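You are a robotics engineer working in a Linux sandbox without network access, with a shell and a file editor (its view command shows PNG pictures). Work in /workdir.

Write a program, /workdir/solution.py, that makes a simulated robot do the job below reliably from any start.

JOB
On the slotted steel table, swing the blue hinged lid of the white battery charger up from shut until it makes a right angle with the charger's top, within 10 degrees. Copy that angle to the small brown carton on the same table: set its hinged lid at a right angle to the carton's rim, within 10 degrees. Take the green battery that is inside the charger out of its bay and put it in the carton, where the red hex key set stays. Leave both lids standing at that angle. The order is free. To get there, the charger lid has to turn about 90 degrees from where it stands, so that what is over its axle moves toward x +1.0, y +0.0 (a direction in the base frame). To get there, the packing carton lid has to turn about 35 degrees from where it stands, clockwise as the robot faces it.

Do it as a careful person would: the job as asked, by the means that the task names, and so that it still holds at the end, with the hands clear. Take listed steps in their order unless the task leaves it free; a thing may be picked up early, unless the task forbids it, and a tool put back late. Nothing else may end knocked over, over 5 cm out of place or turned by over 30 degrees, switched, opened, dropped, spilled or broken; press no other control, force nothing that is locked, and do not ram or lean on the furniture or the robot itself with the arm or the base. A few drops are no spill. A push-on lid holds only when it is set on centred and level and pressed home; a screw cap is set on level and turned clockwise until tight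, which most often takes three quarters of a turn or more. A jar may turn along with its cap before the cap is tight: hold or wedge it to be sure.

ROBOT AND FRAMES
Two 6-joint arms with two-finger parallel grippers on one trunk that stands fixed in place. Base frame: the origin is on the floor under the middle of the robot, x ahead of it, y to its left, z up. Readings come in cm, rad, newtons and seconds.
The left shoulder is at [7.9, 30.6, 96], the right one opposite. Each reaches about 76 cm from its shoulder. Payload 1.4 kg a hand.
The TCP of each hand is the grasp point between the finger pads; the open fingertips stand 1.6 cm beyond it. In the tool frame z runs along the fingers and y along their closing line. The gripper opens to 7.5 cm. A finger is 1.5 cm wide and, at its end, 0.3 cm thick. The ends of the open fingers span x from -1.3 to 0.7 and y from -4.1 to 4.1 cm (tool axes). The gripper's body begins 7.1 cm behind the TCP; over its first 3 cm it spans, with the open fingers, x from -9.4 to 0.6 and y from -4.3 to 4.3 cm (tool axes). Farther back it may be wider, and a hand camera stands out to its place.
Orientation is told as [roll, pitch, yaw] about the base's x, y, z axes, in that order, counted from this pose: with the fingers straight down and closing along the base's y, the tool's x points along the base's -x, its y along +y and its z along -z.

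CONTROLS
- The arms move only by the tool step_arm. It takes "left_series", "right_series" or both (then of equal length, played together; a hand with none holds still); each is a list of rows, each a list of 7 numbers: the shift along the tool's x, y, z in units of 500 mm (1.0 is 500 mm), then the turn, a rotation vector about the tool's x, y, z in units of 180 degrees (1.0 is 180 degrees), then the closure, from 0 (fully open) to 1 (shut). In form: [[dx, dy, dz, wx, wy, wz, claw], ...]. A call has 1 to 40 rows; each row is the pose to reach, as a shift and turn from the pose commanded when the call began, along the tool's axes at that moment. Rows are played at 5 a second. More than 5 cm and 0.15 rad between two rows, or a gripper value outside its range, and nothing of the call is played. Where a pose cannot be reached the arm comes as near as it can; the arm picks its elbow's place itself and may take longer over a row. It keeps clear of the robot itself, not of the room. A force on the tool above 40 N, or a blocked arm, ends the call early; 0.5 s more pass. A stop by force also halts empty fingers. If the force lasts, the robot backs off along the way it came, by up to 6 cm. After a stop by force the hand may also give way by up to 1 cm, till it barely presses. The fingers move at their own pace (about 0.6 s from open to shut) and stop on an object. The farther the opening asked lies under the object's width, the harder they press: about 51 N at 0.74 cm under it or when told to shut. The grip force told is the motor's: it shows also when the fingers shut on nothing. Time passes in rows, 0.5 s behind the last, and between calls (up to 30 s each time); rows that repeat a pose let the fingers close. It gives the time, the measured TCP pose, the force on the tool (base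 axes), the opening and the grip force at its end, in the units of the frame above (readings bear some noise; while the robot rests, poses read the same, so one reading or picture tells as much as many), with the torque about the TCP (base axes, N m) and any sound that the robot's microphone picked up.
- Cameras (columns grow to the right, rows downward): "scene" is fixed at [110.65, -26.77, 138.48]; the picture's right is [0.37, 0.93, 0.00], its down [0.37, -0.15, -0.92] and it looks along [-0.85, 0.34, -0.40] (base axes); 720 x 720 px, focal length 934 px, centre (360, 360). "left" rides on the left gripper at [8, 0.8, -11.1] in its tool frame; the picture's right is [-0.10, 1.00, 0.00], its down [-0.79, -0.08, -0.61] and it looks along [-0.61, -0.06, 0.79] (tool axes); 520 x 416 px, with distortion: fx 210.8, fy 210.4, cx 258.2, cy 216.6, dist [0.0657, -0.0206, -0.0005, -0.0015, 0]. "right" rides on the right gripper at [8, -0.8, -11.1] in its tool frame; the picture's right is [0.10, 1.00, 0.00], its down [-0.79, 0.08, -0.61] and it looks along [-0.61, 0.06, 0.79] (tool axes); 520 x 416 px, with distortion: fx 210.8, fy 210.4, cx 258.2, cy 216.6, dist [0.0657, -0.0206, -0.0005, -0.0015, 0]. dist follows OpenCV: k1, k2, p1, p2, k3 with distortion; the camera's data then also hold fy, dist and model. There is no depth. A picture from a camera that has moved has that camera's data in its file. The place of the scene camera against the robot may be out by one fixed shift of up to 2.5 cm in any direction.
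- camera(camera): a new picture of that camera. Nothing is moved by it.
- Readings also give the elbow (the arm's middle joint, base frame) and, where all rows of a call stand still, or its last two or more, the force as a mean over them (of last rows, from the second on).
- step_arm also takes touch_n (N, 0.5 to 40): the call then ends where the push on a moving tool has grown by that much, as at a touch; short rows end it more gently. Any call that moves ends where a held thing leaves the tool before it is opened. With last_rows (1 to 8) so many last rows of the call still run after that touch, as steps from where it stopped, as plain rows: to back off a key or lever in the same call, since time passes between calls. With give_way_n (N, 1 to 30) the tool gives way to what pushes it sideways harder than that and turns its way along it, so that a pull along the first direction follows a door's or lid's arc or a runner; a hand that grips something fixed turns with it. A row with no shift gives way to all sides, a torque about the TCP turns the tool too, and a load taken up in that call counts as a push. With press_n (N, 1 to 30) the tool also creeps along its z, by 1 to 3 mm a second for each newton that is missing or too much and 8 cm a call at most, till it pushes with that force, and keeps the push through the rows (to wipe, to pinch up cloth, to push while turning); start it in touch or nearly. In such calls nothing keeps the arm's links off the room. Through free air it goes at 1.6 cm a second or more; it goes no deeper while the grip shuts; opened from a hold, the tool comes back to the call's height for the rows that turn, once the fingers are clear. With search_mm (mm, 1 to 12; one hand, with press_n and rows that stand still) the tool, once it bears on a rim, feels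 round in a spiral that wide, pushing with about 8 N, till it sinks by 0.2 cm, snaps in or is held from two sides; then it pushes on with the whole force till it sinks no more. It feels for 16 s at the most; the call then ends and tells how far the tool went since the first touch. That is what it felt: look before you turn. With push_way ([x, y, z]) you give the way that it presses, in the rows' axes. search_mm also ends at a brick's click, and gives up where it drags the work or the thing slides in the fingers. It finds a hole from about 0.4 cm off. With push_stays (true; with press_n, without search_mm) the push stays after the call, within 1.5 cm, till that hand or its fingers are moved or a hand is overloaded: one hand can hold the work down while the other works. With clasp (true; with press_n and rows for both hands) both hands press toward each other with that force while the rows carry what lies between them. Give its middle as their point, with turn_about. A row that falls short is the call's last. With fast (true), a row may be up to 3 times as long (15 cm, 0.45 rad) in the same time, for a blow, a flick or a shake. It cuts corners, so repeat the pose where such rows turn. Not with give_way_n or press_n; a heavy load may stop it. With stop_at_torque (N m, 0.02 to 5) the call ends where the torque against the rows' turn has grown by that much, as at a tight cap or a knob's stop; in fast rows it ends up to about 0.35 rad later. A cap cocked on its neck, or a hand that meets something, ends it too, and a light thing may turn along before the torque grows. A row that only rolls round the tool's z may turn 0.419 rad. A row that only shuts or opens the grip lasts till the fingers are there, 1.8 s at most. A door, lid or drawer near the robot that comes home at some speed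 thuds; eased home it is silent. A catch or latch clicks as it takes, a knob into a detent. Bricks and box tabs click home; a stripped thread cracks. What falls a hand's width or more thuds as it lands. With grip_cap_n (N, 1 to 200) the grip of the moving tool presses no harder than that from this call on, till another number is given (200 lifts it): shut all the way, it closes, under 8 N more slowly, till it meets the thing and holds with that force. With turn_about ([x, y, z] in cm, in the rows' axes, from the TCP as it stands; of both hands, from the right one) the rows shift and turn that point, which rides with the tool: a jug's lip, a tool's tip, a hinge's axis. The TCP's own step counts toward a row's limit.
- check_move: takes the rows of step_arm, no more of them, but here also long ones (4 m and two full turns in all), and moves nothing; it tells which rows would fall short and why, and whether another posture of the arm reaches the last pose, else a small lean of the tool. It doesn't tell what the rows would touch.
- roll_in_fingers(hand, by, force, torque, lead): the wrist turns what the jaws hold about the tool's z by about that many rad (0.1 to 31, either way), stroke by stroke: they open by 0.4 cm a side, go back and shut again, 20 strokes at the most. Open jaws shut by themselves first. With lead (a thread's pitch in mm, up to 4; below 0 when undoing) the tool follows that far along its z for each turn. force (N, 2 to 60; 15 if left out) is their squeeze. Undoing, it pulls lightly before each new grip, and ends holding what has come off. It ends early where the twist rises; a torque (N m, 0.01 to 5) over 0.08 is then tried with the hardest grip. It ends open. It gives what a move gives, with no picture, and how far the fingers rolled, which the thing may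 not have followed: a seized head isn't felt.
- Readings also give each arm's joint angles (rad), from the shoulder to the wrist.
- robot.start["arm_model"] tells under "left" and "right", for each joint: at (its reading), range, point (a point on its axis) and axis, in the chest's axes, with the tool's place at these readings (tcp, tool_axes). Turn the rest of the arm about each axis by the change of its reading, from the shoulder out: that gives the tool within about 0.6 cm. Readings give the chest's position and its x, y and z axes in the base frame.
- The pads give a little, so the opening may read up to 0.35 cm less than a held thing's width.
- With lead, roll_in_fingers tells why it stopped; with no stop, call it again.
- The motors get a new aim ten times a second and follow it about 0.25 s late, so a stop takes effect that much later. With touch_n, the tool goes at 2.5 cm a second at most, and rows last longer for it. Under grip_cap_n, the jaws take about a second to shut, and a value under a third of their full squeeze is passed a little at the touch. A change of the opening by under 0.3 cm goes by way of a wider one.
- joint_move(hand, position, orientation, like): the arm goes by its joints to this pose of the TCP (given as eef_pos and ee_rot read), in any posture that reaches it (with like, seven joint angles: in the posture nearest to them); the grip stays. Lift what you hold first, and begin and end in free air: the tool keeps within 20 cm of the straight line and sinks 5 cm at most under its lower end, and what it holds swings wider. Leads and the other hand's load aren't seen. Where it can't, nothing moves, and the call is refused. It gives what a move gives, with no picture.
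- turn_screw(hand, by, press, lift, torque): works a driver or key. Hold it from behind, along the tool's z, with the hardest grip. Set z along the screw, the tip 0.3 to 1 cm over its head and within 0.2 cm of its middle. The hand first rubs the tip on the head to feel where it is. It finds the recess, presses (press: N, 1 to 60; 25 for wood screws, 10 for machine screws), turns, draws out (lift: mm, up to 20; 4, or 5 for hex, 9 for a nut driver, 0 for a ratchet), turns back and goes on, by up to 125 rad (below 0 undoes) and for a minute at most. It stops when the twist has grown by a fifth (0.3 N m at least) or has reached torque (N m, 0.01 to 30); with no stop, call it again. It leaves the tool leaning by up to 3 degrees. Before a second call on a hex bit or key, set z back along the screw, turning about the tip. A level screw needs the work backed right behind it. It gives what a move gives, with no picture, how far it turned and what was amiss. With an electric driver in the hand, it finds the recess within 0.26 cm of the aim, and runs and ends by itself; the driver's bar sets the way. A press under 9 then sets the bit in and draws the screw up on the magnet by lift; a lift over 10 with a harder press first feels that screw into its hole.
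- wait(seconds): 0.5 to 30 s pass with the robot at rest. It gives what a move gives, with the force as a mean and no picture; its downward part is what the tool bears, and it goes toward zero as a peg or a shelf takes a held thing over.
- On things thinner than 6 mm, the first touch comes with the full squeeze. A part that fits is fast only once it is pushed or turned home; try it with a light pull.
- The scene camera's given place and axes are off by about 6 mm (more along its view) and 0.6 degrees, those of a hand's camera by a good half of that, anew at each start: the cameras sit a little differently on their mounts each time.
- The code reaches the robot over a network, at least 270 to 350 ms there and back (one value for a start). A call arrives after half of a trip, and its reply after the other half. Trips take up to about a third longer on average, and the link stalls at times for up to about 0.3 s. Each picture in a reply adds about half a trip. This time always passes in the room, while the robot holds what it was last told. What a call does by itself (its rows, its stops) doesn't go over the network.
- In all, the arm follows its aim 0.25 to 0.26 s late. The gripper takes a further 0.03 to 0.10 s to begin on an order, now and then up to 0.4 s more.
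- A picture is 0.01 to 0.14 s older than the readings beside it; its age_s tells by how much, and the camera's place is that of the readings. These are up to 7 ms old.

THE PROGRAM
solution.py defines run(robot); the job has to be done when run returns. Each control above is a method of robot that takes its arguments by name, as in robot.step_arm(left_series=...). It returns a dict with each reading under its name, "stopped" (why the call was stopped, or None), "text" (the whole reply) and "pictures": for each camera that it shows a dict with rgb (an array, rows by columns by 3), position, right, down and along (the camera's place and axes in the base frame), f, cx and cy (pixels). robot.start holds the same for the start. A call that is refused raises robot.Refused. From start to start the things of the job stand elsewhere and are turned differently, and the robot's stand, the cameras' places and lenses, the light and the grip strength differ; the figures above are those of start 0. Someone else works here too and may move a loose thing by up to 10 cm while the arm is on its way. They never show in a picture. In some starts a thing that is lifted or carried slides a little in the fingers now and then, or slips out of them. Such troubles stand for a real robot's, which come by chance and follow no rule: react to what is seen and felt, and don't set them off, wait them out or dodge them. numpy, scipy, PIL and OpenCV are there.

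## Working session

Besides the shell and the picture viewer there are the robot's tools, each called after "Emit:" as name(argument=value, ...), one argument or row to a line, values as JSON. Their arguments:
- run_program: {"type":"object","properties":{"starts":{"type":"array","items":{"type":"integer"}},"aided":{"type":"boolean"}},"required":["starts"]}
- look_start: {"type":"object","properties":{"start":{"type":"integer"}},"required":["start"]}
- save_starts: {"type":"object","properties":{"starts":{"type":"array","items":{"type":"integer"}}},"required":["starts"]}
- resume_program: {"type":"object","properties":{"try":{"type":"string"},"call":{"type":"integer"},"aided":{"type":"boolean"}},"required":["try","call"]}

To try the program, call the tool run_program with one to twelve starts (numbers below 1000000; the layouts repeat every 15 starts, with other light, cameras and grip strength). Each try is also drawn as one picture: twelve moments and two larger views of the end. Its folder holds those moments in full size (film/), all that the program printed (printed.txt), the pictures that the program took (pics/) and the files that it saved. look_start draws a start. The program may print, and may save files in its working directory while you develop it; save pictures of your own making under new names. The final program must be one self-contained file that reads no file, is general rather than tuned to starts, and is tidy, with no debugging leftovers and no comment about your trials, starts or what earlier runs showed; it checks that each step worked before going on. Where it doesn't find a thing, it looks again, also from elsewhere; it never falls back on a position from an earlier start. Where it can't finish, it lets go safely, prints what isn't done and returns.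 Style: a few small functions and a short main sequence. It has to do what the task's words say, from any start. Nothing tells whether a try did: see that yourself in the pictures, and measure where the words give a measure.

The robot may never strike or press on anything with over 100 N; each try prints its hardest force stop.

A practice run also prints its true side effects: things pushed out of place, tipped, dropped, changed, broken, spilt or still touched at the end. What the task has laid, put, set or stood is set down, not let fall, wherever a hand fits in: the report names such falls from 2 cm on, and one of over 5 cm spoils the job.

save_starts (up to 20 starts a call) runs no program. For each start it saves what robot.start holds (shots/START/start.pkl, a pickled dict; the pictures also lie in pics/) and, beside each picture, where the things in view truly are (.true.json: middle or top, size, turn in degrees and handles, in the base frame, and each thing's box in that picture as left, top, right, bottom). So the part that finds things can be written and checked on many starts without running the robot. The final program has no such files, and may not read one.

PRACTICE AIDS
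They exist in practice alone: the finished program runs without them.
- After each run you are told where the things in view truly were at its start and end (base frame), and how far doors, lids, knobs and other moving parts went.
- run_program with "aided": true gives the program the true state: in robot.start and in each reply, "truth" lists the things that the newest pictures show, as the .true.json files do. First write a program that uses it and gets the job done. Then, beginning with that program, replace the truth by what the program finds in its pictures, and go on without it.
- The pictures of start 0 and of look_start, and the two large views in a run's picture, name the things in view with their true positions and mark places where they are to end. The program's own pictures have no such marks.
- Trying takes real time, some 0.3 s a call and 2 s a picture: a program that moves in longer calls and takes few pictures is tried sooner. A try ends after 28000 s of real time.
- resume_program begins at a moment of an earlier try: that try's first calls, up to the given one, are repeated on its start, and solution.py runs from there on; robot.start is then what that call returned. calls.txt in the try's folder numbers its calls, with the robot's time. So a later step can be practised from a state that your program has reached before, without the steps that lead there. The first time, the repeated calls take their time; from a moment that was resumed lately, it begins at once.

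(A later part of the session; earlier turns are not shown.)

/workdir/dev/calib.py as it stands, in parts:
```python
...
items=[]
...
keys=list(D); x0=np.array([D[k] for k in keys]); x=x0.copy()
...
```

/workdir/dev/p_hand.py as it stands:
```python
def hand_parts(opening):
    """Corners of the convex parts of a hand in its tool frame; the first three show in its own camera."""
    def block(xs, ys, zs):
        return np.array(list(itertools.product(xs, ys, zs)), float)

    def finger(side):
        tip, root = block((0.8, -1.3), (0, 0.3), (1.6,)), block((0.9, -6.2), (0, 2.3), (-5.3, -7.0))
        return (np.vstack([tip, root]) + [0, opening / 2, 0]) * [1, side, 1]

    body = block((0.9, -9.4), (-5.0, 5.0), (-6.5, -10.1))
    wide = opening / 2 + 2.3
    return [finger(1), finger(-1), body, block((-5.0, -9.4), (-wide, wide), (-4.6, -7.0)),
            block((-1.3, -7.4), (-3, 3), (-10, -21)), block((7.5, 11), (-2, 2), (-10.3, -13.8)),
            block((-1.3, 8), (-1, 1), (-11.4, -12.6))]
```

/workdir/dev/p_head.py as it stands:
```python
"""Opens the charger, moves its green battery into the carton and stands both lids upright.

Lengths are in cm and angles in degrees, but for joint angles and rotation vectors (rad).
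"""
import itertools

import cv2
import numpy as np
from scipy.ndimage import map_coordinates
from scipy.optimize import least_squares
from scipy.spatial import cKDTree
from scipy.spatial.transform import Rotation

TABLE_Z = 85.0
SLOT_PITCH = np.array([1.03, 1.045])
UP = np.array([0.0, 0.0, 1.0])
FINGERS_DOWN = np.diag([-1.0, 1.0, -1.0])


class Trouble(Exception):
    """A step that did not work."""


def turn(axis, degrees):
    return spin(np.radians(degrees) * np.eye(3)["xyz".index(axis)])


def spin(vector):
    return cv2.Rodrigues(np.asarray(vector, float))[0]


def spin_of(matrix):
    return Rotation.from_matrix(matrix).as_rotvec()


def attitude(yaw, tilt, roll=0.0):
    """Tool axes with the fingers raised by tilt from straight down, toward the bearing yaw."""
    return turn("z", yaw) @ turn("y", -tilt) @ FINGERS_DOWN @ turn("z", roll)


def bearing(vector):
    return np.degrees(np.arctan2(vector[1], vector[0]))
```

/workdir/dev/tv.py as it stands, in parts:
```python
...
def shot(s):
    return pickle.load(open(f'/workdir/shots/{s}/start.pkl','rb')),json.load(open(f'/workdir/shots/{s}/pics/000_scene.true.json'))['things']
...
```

```bash
cd /workdir; cat dev/tv.py dev/fing.py dev/kin.py dev/lib0.py dev/lib1.py; cat dev/mont.py
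```

```text
import pickle,json,glob,sys
exec(open('/workdir/dev/p_head.py').read()+open('/workdir/dev/p_shapes.py').read()+open('/workdir/dev/p_see.py').read())
from mont import mont
np.set_printoptions(precision=2,suppress=True,linewidth=170)
def true_things(T):
    t={x['name']:x for x in T}; out=[]
    for sh,n in((CHARGER,'charger lid'),(CARTON,'packing carton lid')):
        if n in t:
            body=t.get({'charger lid':'battery charger'}.get(n,'packing carton'))
            yaw=body['yaw']+90 if body else bearing(t[n]['axis'])-90
            out.append(Lidded(sh,t[n]['pivot'],turn('z',yaw),t[n]['now']))
        else: out.append(None)
    return out
def draw(v,things,s=3,pad=15,crop=True):
    im=np.clip(v.rgb,0,255).astype(np.uint8)[:,:,::-1]
    im=cv2.resize(im,None,fx=s,fy=s,interpolation=cv2.INTER_CUBIC); allp=[]
    for th in things:
        try: pts,n,c,_=outline(v,th)
        except Trouble: continue
        px=v.project(pts); o=borders(v,px,n,c,3); allp.append(px)
        for p,nn,oo in zip(px,n,o):
            cv2.circle(im,tuple(np.round((p+.5)*s-.5).astype(int)),1,(0,0,255) if not abs(oo)<1.2 else (0,255,0),-1)
    if crop and allp:
        a=np.vstack(allp); lo=np.maximum(a.min(0)-pad,0)*s; hi=(a.max(0)+pad)*s
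        im=im[int(lo[1]):int(hi[1]),int(lo[0]):int(hi[0])]
    return im
def fitto(im,w,h):
    k=min(w/im.shape[1],h/im.shape[0]); return cv2.resize(im,None,fx=k,fy=k,interpolation=cv2.INTER_AREA)
def shot(s):
    return pickle.load(open(f'/workdir/shots/{s}/start.pkl','rb')),json.load(open(f'/workdir/shots/{s}/pics/000_scene.true.json'))['things']
exec(open('/workdir/dev/p_hand.py').read())
def hview(pic,side,opening):
    y=-.8 if side=='right' else .8; sg=1 if side=='right' else -1
    A=np.array([[.1*sg,1,0],[-.79,.08*sg,-.61],[-.61,.06*sg,.79]])
    B=np.array([pic['right'],pic['down'],pic['along']]); U,_,V=np.linalg.svd(B.T@A); R=U@V
    p=np.array(pic['position'])-R@[8,y,-11.1]
    v=View(pic,[p+k@R.T for k in hand_parts(opening)[:3]]); v.tcp,v.R=p,R
    return v
def coarse(v,th):
    h,w=v.free.shape; c=np.zeros((h,w),np.uint8)
    for k,col in zip(th.corners(),th.colours):
        if col==th.shape['colour']: v.fill(c,k,1)
    m=(v.masks[th.shape['colour']]-.3).astype(np.float32)*v.free
    r=cv2.matchTemplate(cv2.copyMakeBorder(m,50,50,50,50,0),c.astype(np.float32),cv2.TM_CCORR); d=np.array(np.unravel_index(r.argmax(),r.shape))[::-1]-50
    far=(th.place-v.origin)@v.axes[2]
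    return th.shifted(np.r_[(d[0]*v.axes[0]+d[1]*v.axes[1])*far/v.lens[0,0],0,0,0,0])
from tv import *
from scipy.optimize import least_squares
from scipy.sparse import lil_matrix
EDG=np.array([(0.35,0.25,1.5),(0.6,0.5,-0.8),(0.86,2.2,-5.5),(-4.6,0,-3.0),(-1.3,0,1.4),(0.3,0,1.5)])
SEG=[(0,1,5),(1,2,16),(3,4,12),(4,5,3)]
def pts(E,op):
    P=[];D=[]
    for sg in(1,-1):
        F=(E+[0,op/2,0])*[1,sg,1]
        for a,b,n in SEG:
            t=(np.arange(n)+.5)/n; P.append(F[a]+t[:,None]*(F[b]-F[a])); D.append(np.tile((F[b]-F[a])*sg,(n,1)))
    return np.vstack(P),np.vstack(D)
def geom(v,E,sh,rv=np.zeros(3)):
    P,D=pts(E,7.51); c=v.R.T@(v.origin-v.tcp); W=v.tcp+((P-sh-c)@spin(rv).T+c)@v.R.T; px=v.project(W); n=(v.project(W+1e-3*D@v.R.T)-px)[:,::-1]*[1,-1]
    return px,n/np.linalg.norm(n,axis=1,keepdims=True),W
def search(v,E):
    px,n,W=geom(v,E,np.zeros(3)); g=np.log(v.rgb[...,1]+10); best=np.zeros(3)
    for step,cnt,w in((.15,8,3),(.05,4,1.5),(.02,3,1)):
        G=best+step*np.array(list(itertools.product(range(-cnt,cnt+1),repeat=3)))
        p=v.project(W[None]-(G@v.R.T)[:,None]); sc=np.tanh((v.sample(g,p+w*n)-v.sample(g,p-w*n))/.3).mean(1); best=G[sc.argmax()]
    return best,sc.max()
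if __name__=='__main__':
    V=[hview(shot(s)[0]['pictures'][side],side,7.5) for s in range(35) for side in('right','left')]
    E=EDG.copy()
    for it in range(3):
        S=[search(v,E) for v in V]; print(np.mean([s[0] for s in S],0),np.std([s[0] for s in S],0),np.sort([s[1] for s in S])[::10]); obs=[]
        for v,(sh,sc) in zip(V,S):
            px,n,_=geom(v,E,sh); t=np.arange(-3,3.1,.2); g=v.rgb[...,1]; L=px[:,None]+t[:,None]*n[:,None]
            d=v.sample(g,L+.7*n[:,None])-v.sample(g,L-.7*n[:,None]); k=d.argmax(1); ok=(d.max(1)>6)&(k>0)&(k<len(t)-1); obs.append((ok,n,px+t[k][:,None]*n))
        def res(z):
            F=z[:18].reshape(6,3); Q=z[18:].reshape(-1,6)
            r=[(((geom(v,F,q[:3],q[3:]/20)[0]-t)*n).sum(1))[ok] for v,q,(ok,n,t) in zip(V,Q,obs)]
            return np.concatenate(r+[(F-EDG).ravel()*np.array([1,1,1]*3+[.5,100,30]+[1,100,1]*2),(Q*[1,1,1,5,5,5]).ravel(),Q.mean(0)*300])
        z=np.r_[E.ravel(),np.array([np.r_[s[0],0,0,0] for s in S]).ravel()]
        r=least_squares(res,z,loss='soft_l1',f_scale=.5,max_nfev=6) if False else None
        # Gauss-Newton with block-wise differences
        for gn in range(4):
            r0=res(z); Jm=np.zeros((len(r0),len(z))); off=np.r_[0,np.cumsum([o[0].sum() for o in obs])]
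            for k in range(18): d=z*0; d[k]=1e-3; Jm[:,k]=(res(z+d)-r0)/1e-3
            for k in range(6):
                d=z*0; d[18+k::6]=1e-3; c=(res(z+d)-r0)/1e-3
                for i in range(len(V)):
                    Jm[off[i]:off[i+1],18+6*i+k]=c[off[i]:off[i+1]]; Jm[off[-1]+18+6*i+k,18+6*i+k]=[1,1,1,5,5,5][k]; Jm[-6+k,18+6*i+k]=300/len(V)
            w=np.ones(len(r0)); w[:off[-1]]=1/(1+(r0[:off[-1]]/.7)**2); z=z-np.linalg.solve((Jm.T*w)@Jm,(Jm.T*w)@r0)
        E=z[:18].reshape(6,3); print(E.tolist().__repr__()[:0],np.round(E,2).tolist(),np.median(abs(r0[:off[-1]])),z[18:].reshape(-1,6).std(0))
    ims=[]
    for v in V[:12:3]:
        sh,sc=search(v,E); px,n,_=geom(v,E,sh); im=cv2.resize((255*np.clip(v.rgb/255,0,1)**.6).astype(np.uint8)[:,:,::-1],None,fx=2,fy=2,interpolation=cv2.INTER_CUBIC)
        for p,nn in zip(px,n): cv2.line(im,tuple(np.round(p*2+.5).astype(int)),tuple(np.round(p*2+.5+3*nn).astype(int)),(0,0,255))
        ims.append(im[340:620,140:880])
    mont(ims,2,'/tmp/m.png')
import numpy as np, pickle
from scipy.spatial.transform import Rotation as Rot
from scipy.optimize import least_squares
from lib0 import *
J=[0,1,3,4,5,6]
class Kin:
    def __init__(s,start,side):
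        m=start['arm_model'][side]
        s.at=np.array(m['at'])[J]; s.rng=np.array(m['range'])[J]; s.pt=np.array(m['point'])[J]+start['chest position']; s.ax=np.array(m['axis'])[J]
        s.tcp=np.array(m['tcp'])+start['chest position']; s.R=np.array(m['tool_axes']).T
    def fk(s,q,chain=False):
        R,t=np.eye(3),np.zeros(3); pts=[]
        for a,p,d in zip(s.ax,s.pt,q-s.at):
            pts.append(R@p+t)
            r=cv2.Rodrigues(a*d)[0]; t=t+R@(p-r@p); R=R@r
        if chain: return np.array(pts)
        return R@s.tcp+t,R@s.R
    def ik(s,p,R,q=None):
        def f(q):
            pp,RR=s.fk(q); return np.r_[pp-p,20*cv2.Rodrigues(RR@R.T)[0].ravel()]
        r=least_squares(f,s.at if q is None else q,bounds=(s.rng[:,0],s.rng[:,1]))
        return r.x,np.linalg.norm(r.fun),np.min(np.minimum(r.x-s.rng[:,0],s.rng[:,1]-r.x))
st=pickle.load(open('/workdir/shots/0/start.pkl','rb'))
K={s:Kin(st,s) for s in('left','right')}
if __name__=='__main__':
    np.set_printoptions(precision=2,suppress=True,linewidth=150)
    for x,y in[(47.6,-22),(57.6,-17),(57.6,-27),(47.6,-17)]:
      for tilt,roll in[(90,90),(90,-90),(75,90),(75,-90),(60,-90)]:
        q,e,m=K['right'].ik(np.array([x,y,91.3]),tool(0,tilt,roll)); print(x,y,tilt,roll,q,round(e,2),round(m,2),K['right'].fk(q,True)[2:5].ravel())
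    print('max height by tilt, radial dist')
    for r in (35,40,45,50,55,60,65,70):
        print(r,[ (t,max([z for z in range(88,135,1) if K['right'].ik(np.array([r,-30,z]),tool(0,t))[1]<.05]+[0])) for t in (-10,0,10,20,30)])
import pickle, time
import numpy as np, cv2
from scipy.spatial.transform import Rotation as Rot
DOWN = np.diag([-1.0, 1.0, -1.0])
def rot(axis, deg): return Rot.from_euler(axis, deg, degrees=True).as_matrix()
def tool(yaw=0, tilt=0, roll=0): return rot('z', yaw) @ rot('y', -tilt) @ DOWN @ rot('z', roll)
class Hand:
    def __init__(s, robot, side):
        s.robot, s.side, s.claw = robot, side, 0.0
        s.take(robot.start)
    def take(s, r):
        s.r = r
        s.p = np.array(r[s.side + '_eef_pos'], float)
        s.R = Rot.from_euler('xyz', r[s.side + '_ee_rot']).as_matrix() @ DOWN
    def rows(s, way, step=3.0, turn=0.12, claw=None):
        claw = s.claw if claw is None else claw
        rows, p0, R0 = [], s.p, s.R
        for p, R in way:
            p = np.array(p, float)
            w = Rot.from_matrix(R0.T @ R).as_rotvec()
            n = max(1, int(np.ceil(max(np.linalg.norm(p - p0) / step, np.linalg.norm(w) / turn))))
            for k in range(1, n + 1):
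                pk = p0 + (p - p0) * k / n
                Rk = R0 @ Rot.from_rotvec(w * k / n).as_matrix()
                rows.append([*(s.R.T @ (pk - s.p) / 50), *(Rot.from_matrix(s.R.T @ Rk).as_rotvec() / np.pi), claw])
            p0, R0 = p, R
        return [[float(v) for v in r] for r in rows]
    def move(s, way, step=3.0, turn=0.12, claw=None, hold=1, **kw):
        if claw is not None: s.claw = claw
        rows = s.rows(way, step, turn)
        rows += [rows[-1]] * hold
        assert len(rows) <= 40, len(rows)
        r = s.robot.step_arm(**{s.side + '_series': rows}, **kw)
        s.take(r)
        p, R = way[-1]
        print(s.side, 't', r['t'], 'at', s.p, 'err', np.round(s.p - p, 2), np.round(np.degrees(Rot.from_matrix(s.R @ R.T).as_rotvec()), 1),
              'F', r[s.side + '_ft_force'], 'open', r[s.side + '_opening'], 'stop', r['stopped'], list(r.get('pictures', {})))
        return r
LOG = []
def snap(robot, cam, tag=''):
    r = robot.camera(camera=cam)
    LOG.append((tag, cam, r))
    pickle.dump(LOG, open('log.pkl', 'wb'))
    return r
def truth(r, name):
    return [t for t in (r['truth']['things'] if isinstance(r['truth'], dict) else r['truth']) if t['name'] == name][0]
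class Arm(Hand):
    """tracks the commanded pose"""
    def __init__(s, robot, side):
        super().__init__(robot, side); s.cp, s.cR = s.p.copy(), s.R.copy(); s.log = []
    def go(s, way, quiet=False, step=3.0, turn=0.12, claw=None, hold=1, **kw):
        if claw is not None: s.claw = claw
        mp, mR = s.p, s.R
        s.p, s.R = s.cp, s.cR
        rows = s.rows(way, step, turn); rows += [rows[-1]] * hold
        r = s.robot.step_arm(**{s.side + '_series': rows}, **kw)
        s.take(r); s.cp, s.cR = np.array(way[-1][0], float), way[-1][1]
        s.log.append((s.cp, s.cR, {k: v for k, v in r.items() if k not in ('pictures', 'truth')}))
        pickle.dump(s.log, open(s.side + '.pkl', 'wb'))
        if not quiet or 'reach' in r['text'] or r['stopped']:
            print(s.side, 't', r['t'], 'at', s.p, 'err', np.round(s.p - s.cp, 2), np.round(np.degrees(Rot.from_matrix(s.R @ s.cR.T).as_rotvec()), 1),
              'F', r[s.side + '_ft_force'], 'open', r[s.side + '_opening'], 'stop', r['stopped'], 'reach' in r['text'])
        return r
import sys,cv2,numpy as np
def mont(ims,cols,out,scale=1):
    h=max(i.shape[0] for i in ims); w=max(i.shape[1] for i in ims)
    ims=[cv2.copyMakeBorder(i,0,h-i.shape[0],0,w-i.shape[1],0) for i in ims]
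    while len(ims)%cols: ims.append(ims[0]*0)
    m=np.vstack([np.hstack(ims[k:k+cols]) for k in range(0,len(ims),cols)])
    if scale!=1: m=cv2.resize(m,None,fx=scale,fy=scale,interpolation=cv2.INTER_AREA if scale<1 else cv2.INTER_CUBIC)
    cv2.imwrite(out,m)
if __name__=='__main__':
    mont([cv2.imread(f) for f in sys.argv[3:]],int(sys.argv[1]),'/tmp/m.png',float(sys.argv[2]))
```

```bash
cd /workdir; cat dev/e3.py dev/calib.py; ls runs/* | head -60; cat runs/004_start14/printed.txt | head -80; python3 -c "
import pickle
s=pickle.load(open('shots/0/start.pkl','rb'))
print(s.keys()); print(s['arm_model']); print({k:v for k,v in s['pictures']['right'].items() if k!='rgb'})"; cat shots/0/pics/000_scene.true.json
```

```text
def run(robot):
    R = Arm(robot, 'right'); L = Arm(robot, 'left')
    rng = np.random.default_rng(0)
    pv = np.array(truth(robot.start, 'charger lid')['pivot'])
    R.go([(R.p + [0, 0, 9], tool(0, 20))])
    for base, ang in (([-13, 0, 6], (0, 25, 0)), ([-12, 0, 3], (10, 50, 0)), ([-14, 0, 4], (0, 70, 90)), ([-12, -3, 10], (30, 40, 0))):
        p0, T0 = pv + base, tool(*ang)
        R.go([(p0, T0)], True); snap(robot, 'right', str(len(R.log) - 1))
        for k in range(8):
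            R.go([(p0 + rng.normal(size=3) * 1.5 * [.5, 1, .7], Rot.from_rotvec(rng.normal(size=3) * .1).as_matrix() @ T0)], True)
            R.go([(p0, T0)], True, step=1, turn=.05)
            if k < 4: snap(robot, 'right', str(len(R.log) - 1))
        for d in [.3] * 6 + [-.3] * 8:
            p0 = p0 + [0, 0, d]
            R.go([(p0, T0)], True)
    snap(robot, 'scene')
    R.go([(np.array([35, -30, 100]), tool(0, 20))])
    lid = truth(robot.start, 'packing carton lid'); box = truth(robot.start, 'packing carton')
    yaw = box['yaw']; F = rot('z', yaw); hp = np.array(lid['pivot'])
    def pose(phi, along, off=0, rad=10):
        a = np.radians(phi)
        return hp + F @ [along, -rad * np.cos(a) + off, rad * np.sin(a)], tool(yaw, 55)
    L.go([(L.p + [0, 0, 9], tool(0, 20))])
    L.go([pose(125, -19)]); snap(robot, 'left'); snap(robot, 'scene')
    L.go([pose(125, -10)], step=1); snap(robot, 'left'); snap(robot, 'scene')
    for phi in (110, 100, 90, 80):
        L.go([pose(phi, -10, -3.6)], step=.5); r = snap(robot, 'left'); snap(robot, 'scene'); print(phi, truth(r, 'packing carton lid')['now'], truth(r, 'packing carton')['centre'], truth(r, 'packing carton')['yaw'])
        L.go([pose(phi, -10, 0)], step=.5); r = snap(robot, 'left'); print(phi, truth(r, 'packing carton lid')['now'])
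    L.go([pose(80, -19)]); 
    for k in range(2):
        robot.wait(seconds=10); r = snap(robot, 'scene'); print(truth(r, 'packing carton lid')['now'])
from tv import *
from scipy.optimize import least_squares
from scipy.sparse import lil_matrix
src=open('p_see.py').read(); i=src.index('def outline'); j=src.index('def borders')
exec(src[i:j].replace('def outline','def outline2').replace('edge, run, points, pixels = edge[keep]','share=share[keep]; edge, run, points, pixels = edge[keep]').replace('thing.on_lid[edge[keep] // 12]','edge[keep],share[keep]'))
D=dict(w=5.9,front=-6.6,top=.25,low=-3.45,sk=-1.1,tab=-8.2,tw=1.8,tl=-.05,tt=.25,ft=-7.2,f0=4.7,f1=5.6,fz=-3.2,d0=-9.4,d1=-7.3,dy0=-.3,dy1=4.9,back=.1,hr=.25,ht=.35,hw=5.6,dz=-3.45,wx=-1.0)
def shape(d):
    g=type('g',(),d)
    return {"name": "charger", "colour": "blue", "hinge": 6.7,
    "body": [("white", (-10.05, 0.45), (-6.5, 6.5), (-6.7, g.dz-.05)),("white", (g.wx, 0.4), (-g.w, g.w), (-3.5, -0.3)),("white", (-g.hr, .25), (-g.hw, g.hw), (-0.25, g.ht)),
             ("dark", (g.d0,g.d1), (g.dy0,g.dy1), (g.dz-.1, g.dz))],
    "lid": [("blue", (g.front, g.back), (-g.w, g.w), (0.0, g.top)),("blue", (g.front, g.front+.2), (-g.w, g.w), (g.low, 0.0)),
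            ("blue", (g.front+.2, g.sk), (-g.w, .2-g.w), (g.low, 0.0)),("blue", (g.front+.2, g.sk), (g.w-.2, g.w), (g.low, 0.0)),
            ("blue", (g.tab, g.front), (-g.tw, g.tw), (g.tl, g.tt)),
            ("blue", (g.ft, g.front), (-g.f1, -g.f0), (g.low, g.fz)),("blue", (g.ft, g.front), (g.f0, g.f1), (g.low, g.fz))]}
items=[]
for run,ops in(('002_start0',[7.5,7.5,7.5,0,7.5]),('003_start5',[7.5,0,0,0,0,0,0,0,0,7.5,7.5]),('004_start14',[7.5]*20)):
    L=[x for x in pickle.load(open(f'../runs/{run}/log.pkl','rb')) if x[1]=='right']
    for k,((tag,cam,r),op) in enumerate(zip(L,ops)):
        if run[2]=='4' and k%5>1 or run[2]=='2' and k==0: continue
        v=hview(r['pictures'][cam],cam,op); th=true_things(r['truth'])[0]; items.append([v,coarse(v,th),th,[3,3,3,.06,.06,.06,.1]])
for s in (0,5,6,7,11,13,14,20,21,26,30):
    st,T=shot(s); v=View(st['pictures']['scene']); th=true_things(T)[0]; items.append([v,coarse(v,th),th,[3,3,3,.01,.01,.01,.1]])
keys=list(D); x0=np.array([D[k] for k in keys]); x=x0.copy()
for it in range(4):
    sh=shape(dict(zip(keys,x))); obs=[]
    for I in items:
        I[1]=snap_to(I[0],Lidded(sh,I[1].place,I[1].axes,I[2].angle),I[3],(14,10,7,5,3,3) if it==0 else (4,3))
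        v,th=I[:2]; pts,n,c,e,s=outline2(v,th); px=v.project(pts); o=borders(v,px,n,c,5 if it<2 else 3); ok=np.isfinite(o)
        obs.append((e[ok],s[ok],n[ok],(px+o[:,None]*n)[ok]))
    def res(z,sel=None):
        sh=shape(dict(zip(keys,z[:len(x)]))); out=[]
        for k,(I,(e,s,n,t)) in enumerate(zip(items,obs)):
            d=z[len(x)+6*k:][:6]
            th=Lidded(sh,I[1].place,I[1].axes,I[1].angle).shifted(np.r_[d[:3],d[3:]/20,0]); en=th.corners()[:,np.array(th.EDGES)].reshape(-1,2,3)[e]
            out.append(((I[0].project(en[:,0]+s[:,None]*(en[:,1]-en[:,0]))-t)*n).sum(1))
        out.append((z[:len(x)]-x0)*np.array([300 if k=='w' else 3 for k in keys]))
        return np.concatenate(out)
    z=np.r_[x,np.zeros(6*len(items))]; S=lil_matrix((len(res(z)),len(z))); S[:,:len(x)]=1; a=0
    for k,ob in enumerate(obs): S[a:a+len(ob[0]),len(x)+6*k:len(x)+6*k+6]=1; a+=len(ob[0])
    r=least_squares(res,z,jac_sparsity=S,loss='soft_l1',f_scale=.5,max_nfev=15); x=r.x[:len(x)]
    print(np.median(abs(r.fun)),{k:round(float(v),2) for k,v in zip(keys,x)})
for v,f,th,_ in items:
    if hasattr(v,'tcp'):
        print(v.tcp,'tcp err',f.local(v.tcp)-th.local(v.tcp),'rot',np.degrees(spin_of(f.axes.T@th.axes)),round(f.support,2),f.seen,th.angle)
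mont([fitto(draw(items[k][0],[items[k][1]],4),450,400) for k in(0,3,6,9,10,12,13,15)],4,'/tmp/m.png')
runs/002_start0:
calls.txt
film
film.png
log.pkl
pics
printed.txt
solution.py

runs/003_start5:
calls.txt
film
film.png
log.pkl
pics
printed.txt
solution.py

runs/004_start14:
calls.txt
film
film.png
left.pkl
log.pkl
pics
printed.txt
right.pkl
solution.py
right t 1.6 at [ 39.71 -29.64  97.01] err [ 0.    0.06 -0.31] [0.3 0.6 0.1] F [7.5, -0.5, 3.1] open 7.5 stop None False
right t 202.5 at [ 35.31 -30.06 100.01] err [ 0.31 -0.06  0.01] [ 0.2 -0.3 -0. ] F [2.5, -1.0, 1.1] open 7.5 stop None False
left t 204.2 at [39.97 30.02 97.24] err [ 0.05  0.03 -0.34] [ 0.1  0.7 -0.1] F [4.5, -0.4, 1.4] open 7.5 stop None False
left t 206.7 at [39.84 26.96 99.15] err [ 0.   -0.02 -0.14] [0.  0.4 0.2] F [-0.8, 0.7, -0.9] open 7.5 stop None False
left t 210.9 at [47.54 23.08 99.11] err [-0.39  0.04 -0.18] [ 0.1  0.4 -0.3] F [-3.3, 0.9, -1.6] open 7.5 stop None False
left t 215.7 at [ 45.64  17.8  100.52] err [0.31 0.08 0.02] [ 0.2 -0.3 -0.3] F [3.6, 0.0, 1.7] open 7.5 stop None False
110 106.9 [51.4, 7.2, 88.0] -26.0
left t 219.5 at [ 46.79  20.9  100.52] err [-0.12 -0.06  0.02] [ 0.1 -0.3  0.3] F [-3.3, -1.2, -2.2] open 7.5 stop None False
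110 106.9
left t 223.4 at [ 44.85  16.26 100.97] err [0.25 0.05 0.02] [ 0.2 -0.2 -0.3] F [4.4, -0.3, 0.3] open 7.5 stop None False
100 99.7 [51.4, 7.2, 88.0] -26.0
left t 227.2 at [ 45.99  19.43 100.85] err [-0.18 -0.01 -0.1 ] [ 0.1 -0.2  0.2] F [-2.9, -0.7, -1.0] open 7.5 stop None False
100 99.7
left t 231.0 at [ 44.    14.63 100.91] err [ 0.17 -0.02 -0.19] [ 0.3  0.3 -0.3] F [2.5, 0.0, 0.5] open 7.5 stop None False
90 92.3 [51.4, 7.2, 88.0] -26.0
left t 234.9 at [ 45.28  17.77 101.02] err [-0.13 -0.11 -0.08] [ 0.1 -0.2  0.2] F [-3.3, -1.2, -1.3] open 7.5 stop None False
90 92.3
left t 238.8 at [ 43.17  13.16 100.77] err [ 0.1   0.07 -0.18] [ 0.5  0.4 -0.2] F [3.2, -0.2, 2.1] open 7.5 stop None False
80 82.0 [51.4, 7.2, 88.0] -26.0
left t 242.6 at [ 44.42  16.31 100.76] err [-0.23 -0.01 -0.19] [0.2 0.2 0.2] F [-3.0, -0.4, -0.7] open 7.5 stop None False
80 81.9
left t 244.9 at [ 36.82  20.08 101.16] err [ 0.26 -0.19  0.21] [ 0.  -0.5  0.2] F [3.8, -1.7, 1.3] open 7.5 stop None False
81.9
81.9
dict_keys(['stopped', 'text', 't', 'left_eef_pos', 'left_ee_rot', 'left_ft_force', 'left_torque', 'left_opening', 'left_gripper_force', 'left_joint angles', 'left_elbow', 'right_eef_pos', 'right_ee_rot', 'right_ft_force', 'right_torque', 'right_opening', 'right_gripper_force', 'right_joint angles', 'right_elbow', 'chest position', 'chest axes', 'pictures', 'arm_model'])
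{'left': {'at': [-0.2885, 0.45274, 0.0, 1.64323, 1.04109, 1.58074, -0.29758], 'range': [[-2.58309, 3.01942], [-1.53589, 2.05949], [0.0, 0.0], [0.03491, 3.05433], [-1.53589, 1.53589], [0.03491, 3.10669], [-2.05949, 2.05949]], 'point': [[6.0, 30.0, -4.09], [7.92, 30.57, 0.0], [7.92, 30.57, 0.0], [18.99, 33.85, 23.74], [42.19, 40.74, 16.65], [46.01, 41.88, 9.27], [42.23, 40.79, 5.72]], 'axis': [[0.0, 0.0, -1.0], [-0.2845, 0.9587, 0.0], [0.0, 0.0, 0.0], [-0.2845, 0.9587, 0.0], [-0.2845, 0.9587, 0.0], [0.9587, 0.2845, 0.0045], [-0.0015, -0.0108, 0.9999]], 'slides': [False, False, False, False, False, False, False], 'tcp': [37.85, 40.97, -7.39], 'tool_axes': [[-1.0, 0.0091, -0.0014], [0.0091, 0.9999, 0.0108], [0.0015, 0.0108, -0.9999]]}, 'right': {'at': [-0.00506, 0.46653, 0.0, 1.62874, 1.04074, 1.57708, -0.00436], 'range': [[-2.58309, 3.01942], [-1.53589, 2.05949], [0.0, 0.0], [0.03491, 3.05433], [-1.53589, 1.53589], [0.03491, 3.10669], [-2.05949, 2.05949]], 'point': [[6.0, -30.0, -4.09], [8.0, -30.01, 0.0], [8.0, -30.01, 0.0], [19.87, -30.07, 23.58], [44.08, -30.19, 16.5], [48.08, -30.21, 9.13], [44.15, -30.21, 5.58]], 'axis': [[0.0, 0.0, 1.0], [0.005, 1.0, 0.0], [0.0, 0.0, 0.0], [0.005, 1.0, 0.0], [0.005, 1.0, 0.0], [-1.0, 0.005, -0.0056], [0.0055, -0.0064, -1.0]], 'slides': [False, False, False, False, False, False, False], 'tcp': [39.82, -30.29, -7.55], 'tool_axes': [[-1.0, 0.0006, -0.0055], [0.0007, 1.0, -0.0064], [0.0055, -0.0064, -1.0]]}}
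{'position': array([ 31.65, -30.98,  99.5 ]), 'right': array([-0.0964,  0.9953, -0.0062]), 'down': array([0.7838, 0.0798, 0.6159]), 'along': array([ 0.6135,  0.0545, -0.7878]), 'f': 210.8, 'cx': 258.2, 'cy': 216.6, 'fy': 210.4, 'dist': array([ 0.0657, -0.0206, -0.0005, -0.0015,  0.    ]), 'model': 'radial', 'age_s': 0.045}
{"time_s": 0.0, "things": [{"name": "charger lid", "centre": [56.0, -17.0, 91.2], "handles": [[52.6, -17.0, 91.8]], "moves": "turns", "axis": [0.0, 1.0, 0.0], "pivot": [60.0, -17.0, 91.7], "now": 0.1, "shut_open": [0.0, 105.0], "box": [132, 588, 319, 710]}, {"name": "packing carton lid", "centre": [43.0, 23.1, 97.6], "handles": [[40.9, 26.7, 103.3]], "moves": "turns", "axis": [-0.87, -0.5, 0.0], "pivot": [45.1, 19.3, 91.1], "now": 125.0, "shut_open": [0.0, 125.0], "box": [472, 306, 720, 509]}, {"name": "packing carton", "centre": [48.6, 13.2, 88.0], "size": [22.0, 14.0, 6.0], "yaw": 30.0, "tilt": 0, "foot_top_z": [85.0, 91.0], "box": [388, 436, 683, 648]}, {"name": "battery charger", "centre": [55.2, -17.0, 88.2], "size": [13.0, 10.5, 6.4], "yaw": -90.0, "tilt": 0, "foot_top_z": [85.0, 91.4], "box": [123, 632, 330, 720]}, {"name": "hex key set", "centre": [45.6, 11.5, 86.7], "size": [10.5, 3.6, 2.8], "yaw": -60.0, "tilt": 0, "foot_top_z": [85.3, 88.1], "box": [465, 487, 541, 544]}, {"name": "alkaline battery", "centre": [69.3, 20.8, 87.9], "size": [2.6, 2.6, 5.0], "yaw": -140.0, "tilt": 0, "foot_top_z": [85.4, 90.4]}, {"name": "alkaline battery", "centre": [69.3, 15.1, 87.9], "size": [2.6, 2.6, 5.0], "yaw": -115.0, "tilt": 0, "foot_top_z": [85.4, 90.4], "box": [678, 639, 720, 715]}, {"name": "battery tray", "centre": [74.5, 18.0, 85.8], "size": [11.5, 16.0, 1.6], "yaw": -88.0, "tilt": 0, "foot_top_z": [85.0, 86.6], "box": [644, 664, 720, 720]}, {"name":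 "limit switch roller lever", "centre": [79.3, 56.6, 87.6], "moves": "turns", "axis": [0.0, 1.0, 0.0], "pivot": [77.4, 56.4, 87.1], "now": -0.0, "shut_open": [0.0, 9.0]}, {"name": "rechargeable battery", "centre": [74.5, 14.9, 87.9], "size": [2.6, 2.6, 5.0], "yaw": -65.0, "tilt": 0, "foot_top_z": [85.4, 90.4]}]}
```

View /workdir/start0/pics/000_scene.png

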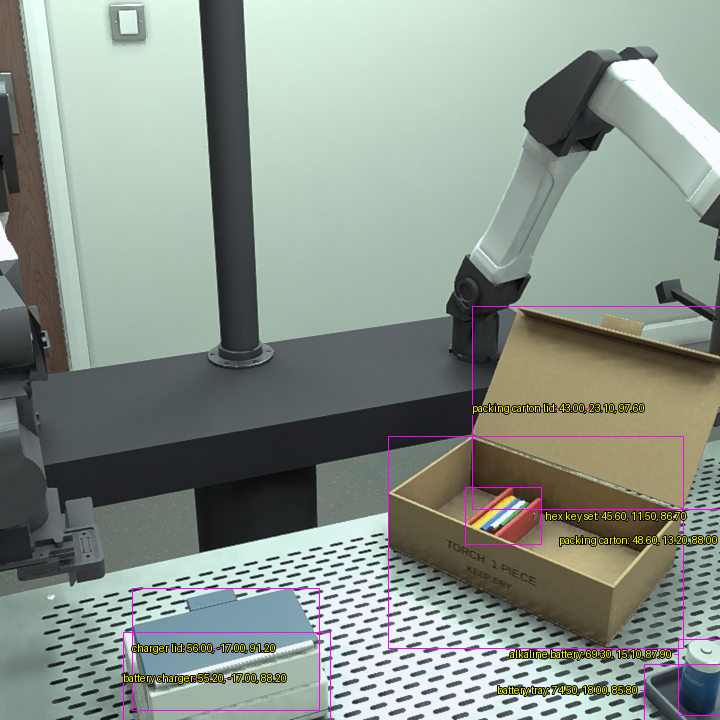

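```bash
cd /workdir/dev; cat > lay.py <<'E'
from tv import *
for s in range(35):
    st,T=shot(s); t={x['name']:x for x in T}
    c=t['packing carton']; print(s,t['charger lid']['pivot'],t['battery charger']['yaw'],c['centre'],c['yaw'],t['packing carton lid']['pivot'],t.get('hex key set',{}).get('centre'),st['left_eef_pos'],st['right_eef_pos'],np.array(st['chest position']),np.array(st['pictures']['scene']['position']))
E
python3 lay.py; ls ../runs/003_start5/pics ../runs/002_start0/pics; python3 mont.py 3 0.9 $(ls ../runs/003_start5/pics/*right.png | head -12)
```

```text
0 [60.0, -17.0, 91.7] -90.0 [48.6, 13.2, 88.0] 30.0 [45.1, 19.3, 91.1] [45.6, 11.5, 86.7] [37.85, 40.97, 88.62] [39.8, -30.29, 88.46] [ 0.    0.01 96.01] [110.65 -26.77 138.48]
1 [55.0, -22.0, 91.7] -90.0 [42.0, 1.8, 88.0] -19.0 [44.3, 8.4, 91.1] [38.7, 3.0, 86.7] [39.55, 30.0, 88.6] [39.76, -29.77, 88.47] [ 0.01 -0.02 96.01] [103.74 -30.66 134.08]
2 [60.0, -17.0, 91.7] -90.0 [50.5, 17.7, 88.0] 4.0 [50.0, 24.7, 91.1] [47.0, 17.4, 86.7] [37.94, 40.81, 88.48] [39.76, -29.84, 88.31] [-0.01 -0.01 96.  ] [122.72  -6.44 130.68]
3 [65.0, -17.0, 91.7] -90.0 [57.0, 3.5, 88.0] -11.0 [58.4, 10.4, 91.1] [53.6, 4.2, 86.7] [39.7, 29.93, 88.49] [39.48, -30.14, 88.48] [-0.   -0.   95.99] [116.   -37.45 136.41]
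4 [65.0, -17.0, 91.7] -90.0 [55.3, 3.8, 88.0] -15.0 [57.1, 10.6, 91.1] [51.9, 4.7, 86.7] [39.62, 30.09, 88.48] [39.65, -29.72, 88.4] [ 0.01 -0.03 96.  ] [121.28 -15.48 138.37]
5 [60.0, -27.0, 91.7] -90.0 [48.8, -5.8, 88.0] -63.0 [55.1, -2.7, 91.1] [47.2, -2.7, 86.7] [39.74, 30.27, 88.51] [39.71, -30.03, 88.42] [ 0.01  0.01 96.  ] [105.31 -86.34 149.85]
6 [60.0, -22.0, 91.7] -90.0 [48.3, 5.3, 88.0] -66.0 [54.7, 8.1, 91.1] [46.9, 8.5, 86.7] [39.76, 30.16, 88.54] [39.69, -30.29, 88.43] [ 0.01  0.   96.03] [ 98.3  -53.81 124.86]
7 [60.0, -22.0, 91.7] -90.0 [50.2, 1.9, 88.0] -48.0 [55.4, 6.6, 91.1] [47.9, 4.5, 86.7] [39.75, 30.17, 88.58] [39.87, -30.24, 88.47] [-0.   -0.01 96.02] [ 86.01 -59.35 139.57]
8 [65.0, -22.0, 91.7] -90.0 [55.8, 10.1, 88.0] 2.0 [55.6, 17.1, 91.1] [52.3, 10.0, 86.7] [39.6, 30.18, 88.63] [39.73, -29.75, 88.42] [ 0.01 -0.   96.01] [117.36 -27.71 137.74]
9 [65.0, -27.0, 91.7] -90.0 [53.6, -8.0, 88.0] -6.0 [54.4, -1.0, 91.1] [50.1, -7.6, 86.7] [39.77, 30.0, 88.56] [39.76, -30.09, 88.47] [ 0. -0. 96.] [121.14   1.46 137.54]
10 [65.0, -17.0, 91.7] -90.0 [53.7, 12.2, 88.0] -24.0 [56.5, 18.6, 91.1] [50.5, 13.6, 86.7] [30.62, 30.23, 88.45] [39.73, -29.87, 88.24] [ 0.   -0.02 96.01] [112.9  -43.04 134.2 ]
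11 [60.0, -22.0, 91.7] -90.0 [49.5, 3.4, 88.0] -82.0 [56.4, 4.3, 91.1] [49.0, 6.9, 86.7] [39.69, 29.97, 88.65] [39.8, -30.13, 88.47] [-0.01 -0.01 95.99] [ 68.81 -68.44 139.94]
12 [55.0, -22.0, 91.7] -90.0 [45.2, 11.4, 88.0] -24.0 [48.0, 17.8, 91.1] [42.0, 12.8, 86.7] [49.78, 30.02, 88.82] [39.91, -29.75, 88.46] [-0.    0.01 95.99] [113.09 -24.61 125.49]
13 [60.0, -22.0, 91.7] -90.0 [47.3, 8.7, 88.0] -20.0 [49.6, 15.3, 91.1] [44.0, 9.9, 86.7] [39.44, 30.19, 89.26] [39.72, -30.05, 88.43] [ 0.   -0.   95.99] [115.91  -0.99 133.26]
14 [65.0, -27.0, 91.7] -90.0 [51.4, 7.2, 88.0] -26.0 [54.4, 13.5, 91.1] [48.0, 8.8, 86.7] [39.92, 29.99, 88.58] [39.71, -29.7, 88.32] [ 0.01 -0.01 95.99] [119.99 -20.23 125.04]
15 [60.0, -17.0, 91.7] -90.0 [48.6, 13.2, 88.0] 30.0 [45.1, 19.3, 91.1] [45.6, 11.5, 86.7] [37.81, 40.77, 88.58] [39.82, -29.97, 88.46] [-0.01  0.   95.99] [ 75.92 -64.17 136.13]
16 [55.0, -22.0, 91.7] -90.0 [42.0, 1.8, 88.0] -19.0 [44.3, 8.4, 91.1] [38.7, 3.0, 86.7] [39.7, 29.89, 88.63] [39.75, -30.08, 88.43] [ 0.02 -0.   96.  ] [108.4  -24.79 127.25]
17 [60.0, -17.0, 91.7] -90.0 [50.5, 17.7, 88.0] 4.0 [50.0, 24.7, 91.1] [47.0, 17.4, 86.7] [37.88, 40.88, 88.5] [39.79, -30.29, 88.36] [-0.   -0.02 96.  ] [ 93.26 -55.97 136.  ]
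18 [65.0, -17.0, 91.7] -90.0 [57.0, 3.5, 88.0] -11.0 [58.4, 10.4, 91.1] [53.6, 4.2, 86.7] [39.73, 30.04, 88.56] [39.44, -30.0, 88.51] [-0.01  0.   95.98] [128.74  12.44 121.23]
19 [65.0, -17.0, 91.7] -90.0 [55.3, 3.8, 88.0] -15.0 [57.1, 10.6, 91.1] [51.9, 4.7, 86.7] [39.65, 30.09, 88.57] [39.74, -29.98, 88.53] [-0.  0. 96.] [125.43  14.39 126.  ]
20 [60.0, -27.0, 91.7] -90.0 [48.8, -5.8, 88.0] -63.0 [55.1, -2.7, 91.1] [47.2, -2.7, 86.7] [39.74, 30.08, 88.49] [39.7, -30.06, 88.4] [ 0.    0.   95.99] [ 81.41 -61.34 140.73]
21 [60.0, -22.0, 91.7] -90.0 [48.3, 5.3, 88.0] -66.0 [54.7, 8.1, 91.1] [46.9, 8.5, 86.7] [39.8, 29.96, 88.61] [39.71, -30.11, 88.47] [ 0.    0.01 96.01] [ 69.24 -70.28 132.61]
22 [60.0, -22.0, 91.7] -90.0 [50.2, 1.9, 88.0] -48.0 [55.4, 6.6, 91.1] [47.9, 4.5, 86.7] [39.76, 29.95, 88.58] [39.83, -30.34, 88.46] [-0.    0.   95.99] [ 77.2  -65.53 137.94]
23 [65.0, -22.0, 91.7] -90.0 [55.8, 10.1, 88.0] 2.0 [55.6, 17.1, 91.1] [52.3, 10.0, 86.7] [39.68, 30.09, 88.67] [39.73, -30.03, 88.44] [ 0.01  0.   96.  ] [121.78 -29.16 120.8 ]
24 [65.0, -27.0, 91.7] -90.0 [53.6, -8.0, 88.0] -6.0 [54.4, -1.0, 91.1] [50.1, -7.6, 86.7] [39.77, 29.83, 88.57] [39.75, -30.26, 88.44] [-0.01  0.01 96.02] [103.32 -51.18 132.18]
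25 [65.0, -17.0, 91.7] -90.0 [53.7, 12.2, 88.0] -24.0 [56.5, 18.6, 91.1] [50.5, 13.6, 86.7] [30.64, 30.0, 88.45] [39.74, -30.29, 88.33] [-0.01  0.01 96.  ] [117.56 -39.43 127.51]
26 [60.0, -22.0, 91.7] -90.0 [49.5, 3.4, 88.0] -82.0 [56.4, 4.3, 91.1] [49.0, 6.9, 86.7] [39.64, 30.33, 88.61] [39.77, -30.27, 88.47] [ 0.   -0.   96.01] [ 70.54 -70.64 133.18]
27 [55.0, -22.0, 91.7] -90.0 [45.2, 11.4, 88.0] -24.0 [48.0, 17.8, 91.1] [42.0, 12.8, 86.7] [49.78, 30.01, 88.8] [39.93, -29.77, 88.48] [ 0.01 -0.   95.99] [ 97.5  -51.09 126.96]
28 [60.0, -22.0, 91.7] -90.0 [47.3, 8.7, 88.0] -20.0 [49.6, 15.3, 91.1] [44.0, 9.9, 86.7] [39.48, 29.99, 89.28] [39.72, -30.04, 88.45] [ 0.01 -0.01 96.  ] [118.43   1.66 122.49]
29 [65.0, -27.0, 91.7] -90.0 [51.1, 7.5, 88.0] -23.0 [53.8, 14.0, 91.1] [47.9, 8.9, 86.7] [39.89, 30.0, 88.61] [39.69, -30.32, 88.34] [-0.01  0.   96.01] [101.24 -47.13 140.02]
30 [60.0, -17.0, 91.7] -90.0 [48.6, 13.2, 88.0] 30.0 [45.1, 19.3, 91.1] [45.6, 11.5, 86.7] [37.83, 40.9, 88.55] [39.84, -29.96, 88.44] [-0.01 -0.   95.99] [121.41  -3.47 120.71]
31 [55.0, -22.0, 91.7] -90.0 [42.0, 1.8, 88.0] -19.0 [44.3, 8.4, 91.1] [38.7, 3.0, 86.7] [39.62, 30.24, 88.63] [39.82, -29.81, 88.53] [-0.01  0.   96.01] [111.25 -76.65 145.46]
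32 [60.0, -17.0, 91.7] -90.0 [50.5, 17.7, 88.0] 4.0 [50.0, 24.7, 91.1] [47.0, 17.4, 86.7] [37.87, 40.91, 88.48] [39.79, -30.28, 88.33] [ 0.01  0.   96.  ] [116.27 -27.91 132.51]
33 [65.0, -17.0, 91.7] -90.0 [57.0, 3.5, 88.0] -11.0 [58.4, 10.4, 91.1] [53.6, 4.2, 86.7] [39.71, 29.96, 88.48] [39.41, -29.95, 88.44] [ 0.01  0.   95.97] [126.55   1.29 134.27]
34 [65.0, -17.0, 91.7] -90.0 [55.3, 3.8, 88.0] -15.0 [57.1, 10.6, 91.1] [51.9, 4.7, 86.7] [39.66, 29.94, 88.51] [39.65, -30.3, 88.42] [-0.01  0.01 96.01] [127.13   4.28 124.22]
../runs/002_start0/pics:
000_left.json
000_left.png
000_right.json
000_right.png
000_scene.json
000_scene.png
003_right.json
003_right.png
006_right.json
006_right.png
008_right.json
008_right.png
010_right.json
010_right.png
011_scene.json
011_scene.png
013_right.json
013_right.png
015_right.json
015_right.png
016_scene.json
016_scene.png

../runs/003_start5/pics:
000_left.json
000_left.png
000_right.json
000_right.png
000_scene.json
000_scene.png
002_right.json
002_right.png
005_right.json
005_right.png
007_right.json
007_right.png
008_scene.json
008_scene.png
010_right.json
010_right.png
011_scene.json
011_scene.png
013_right.json
013_right.png
014_scene.json
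014_scene.png
016_right.json
016_right.png
017_scene.json
017_scene.png
019_right.json
019_right.png
020_scene.json
020_scene.png
022_right.json
022_right.png
023_scene.json
023_scene.png
025_right.json
025_right.png
026_scene.json
026_scene.png
028_right.json
028_right.png
031_right.json
031_right.png
032_scene.json
032_scene.png
```

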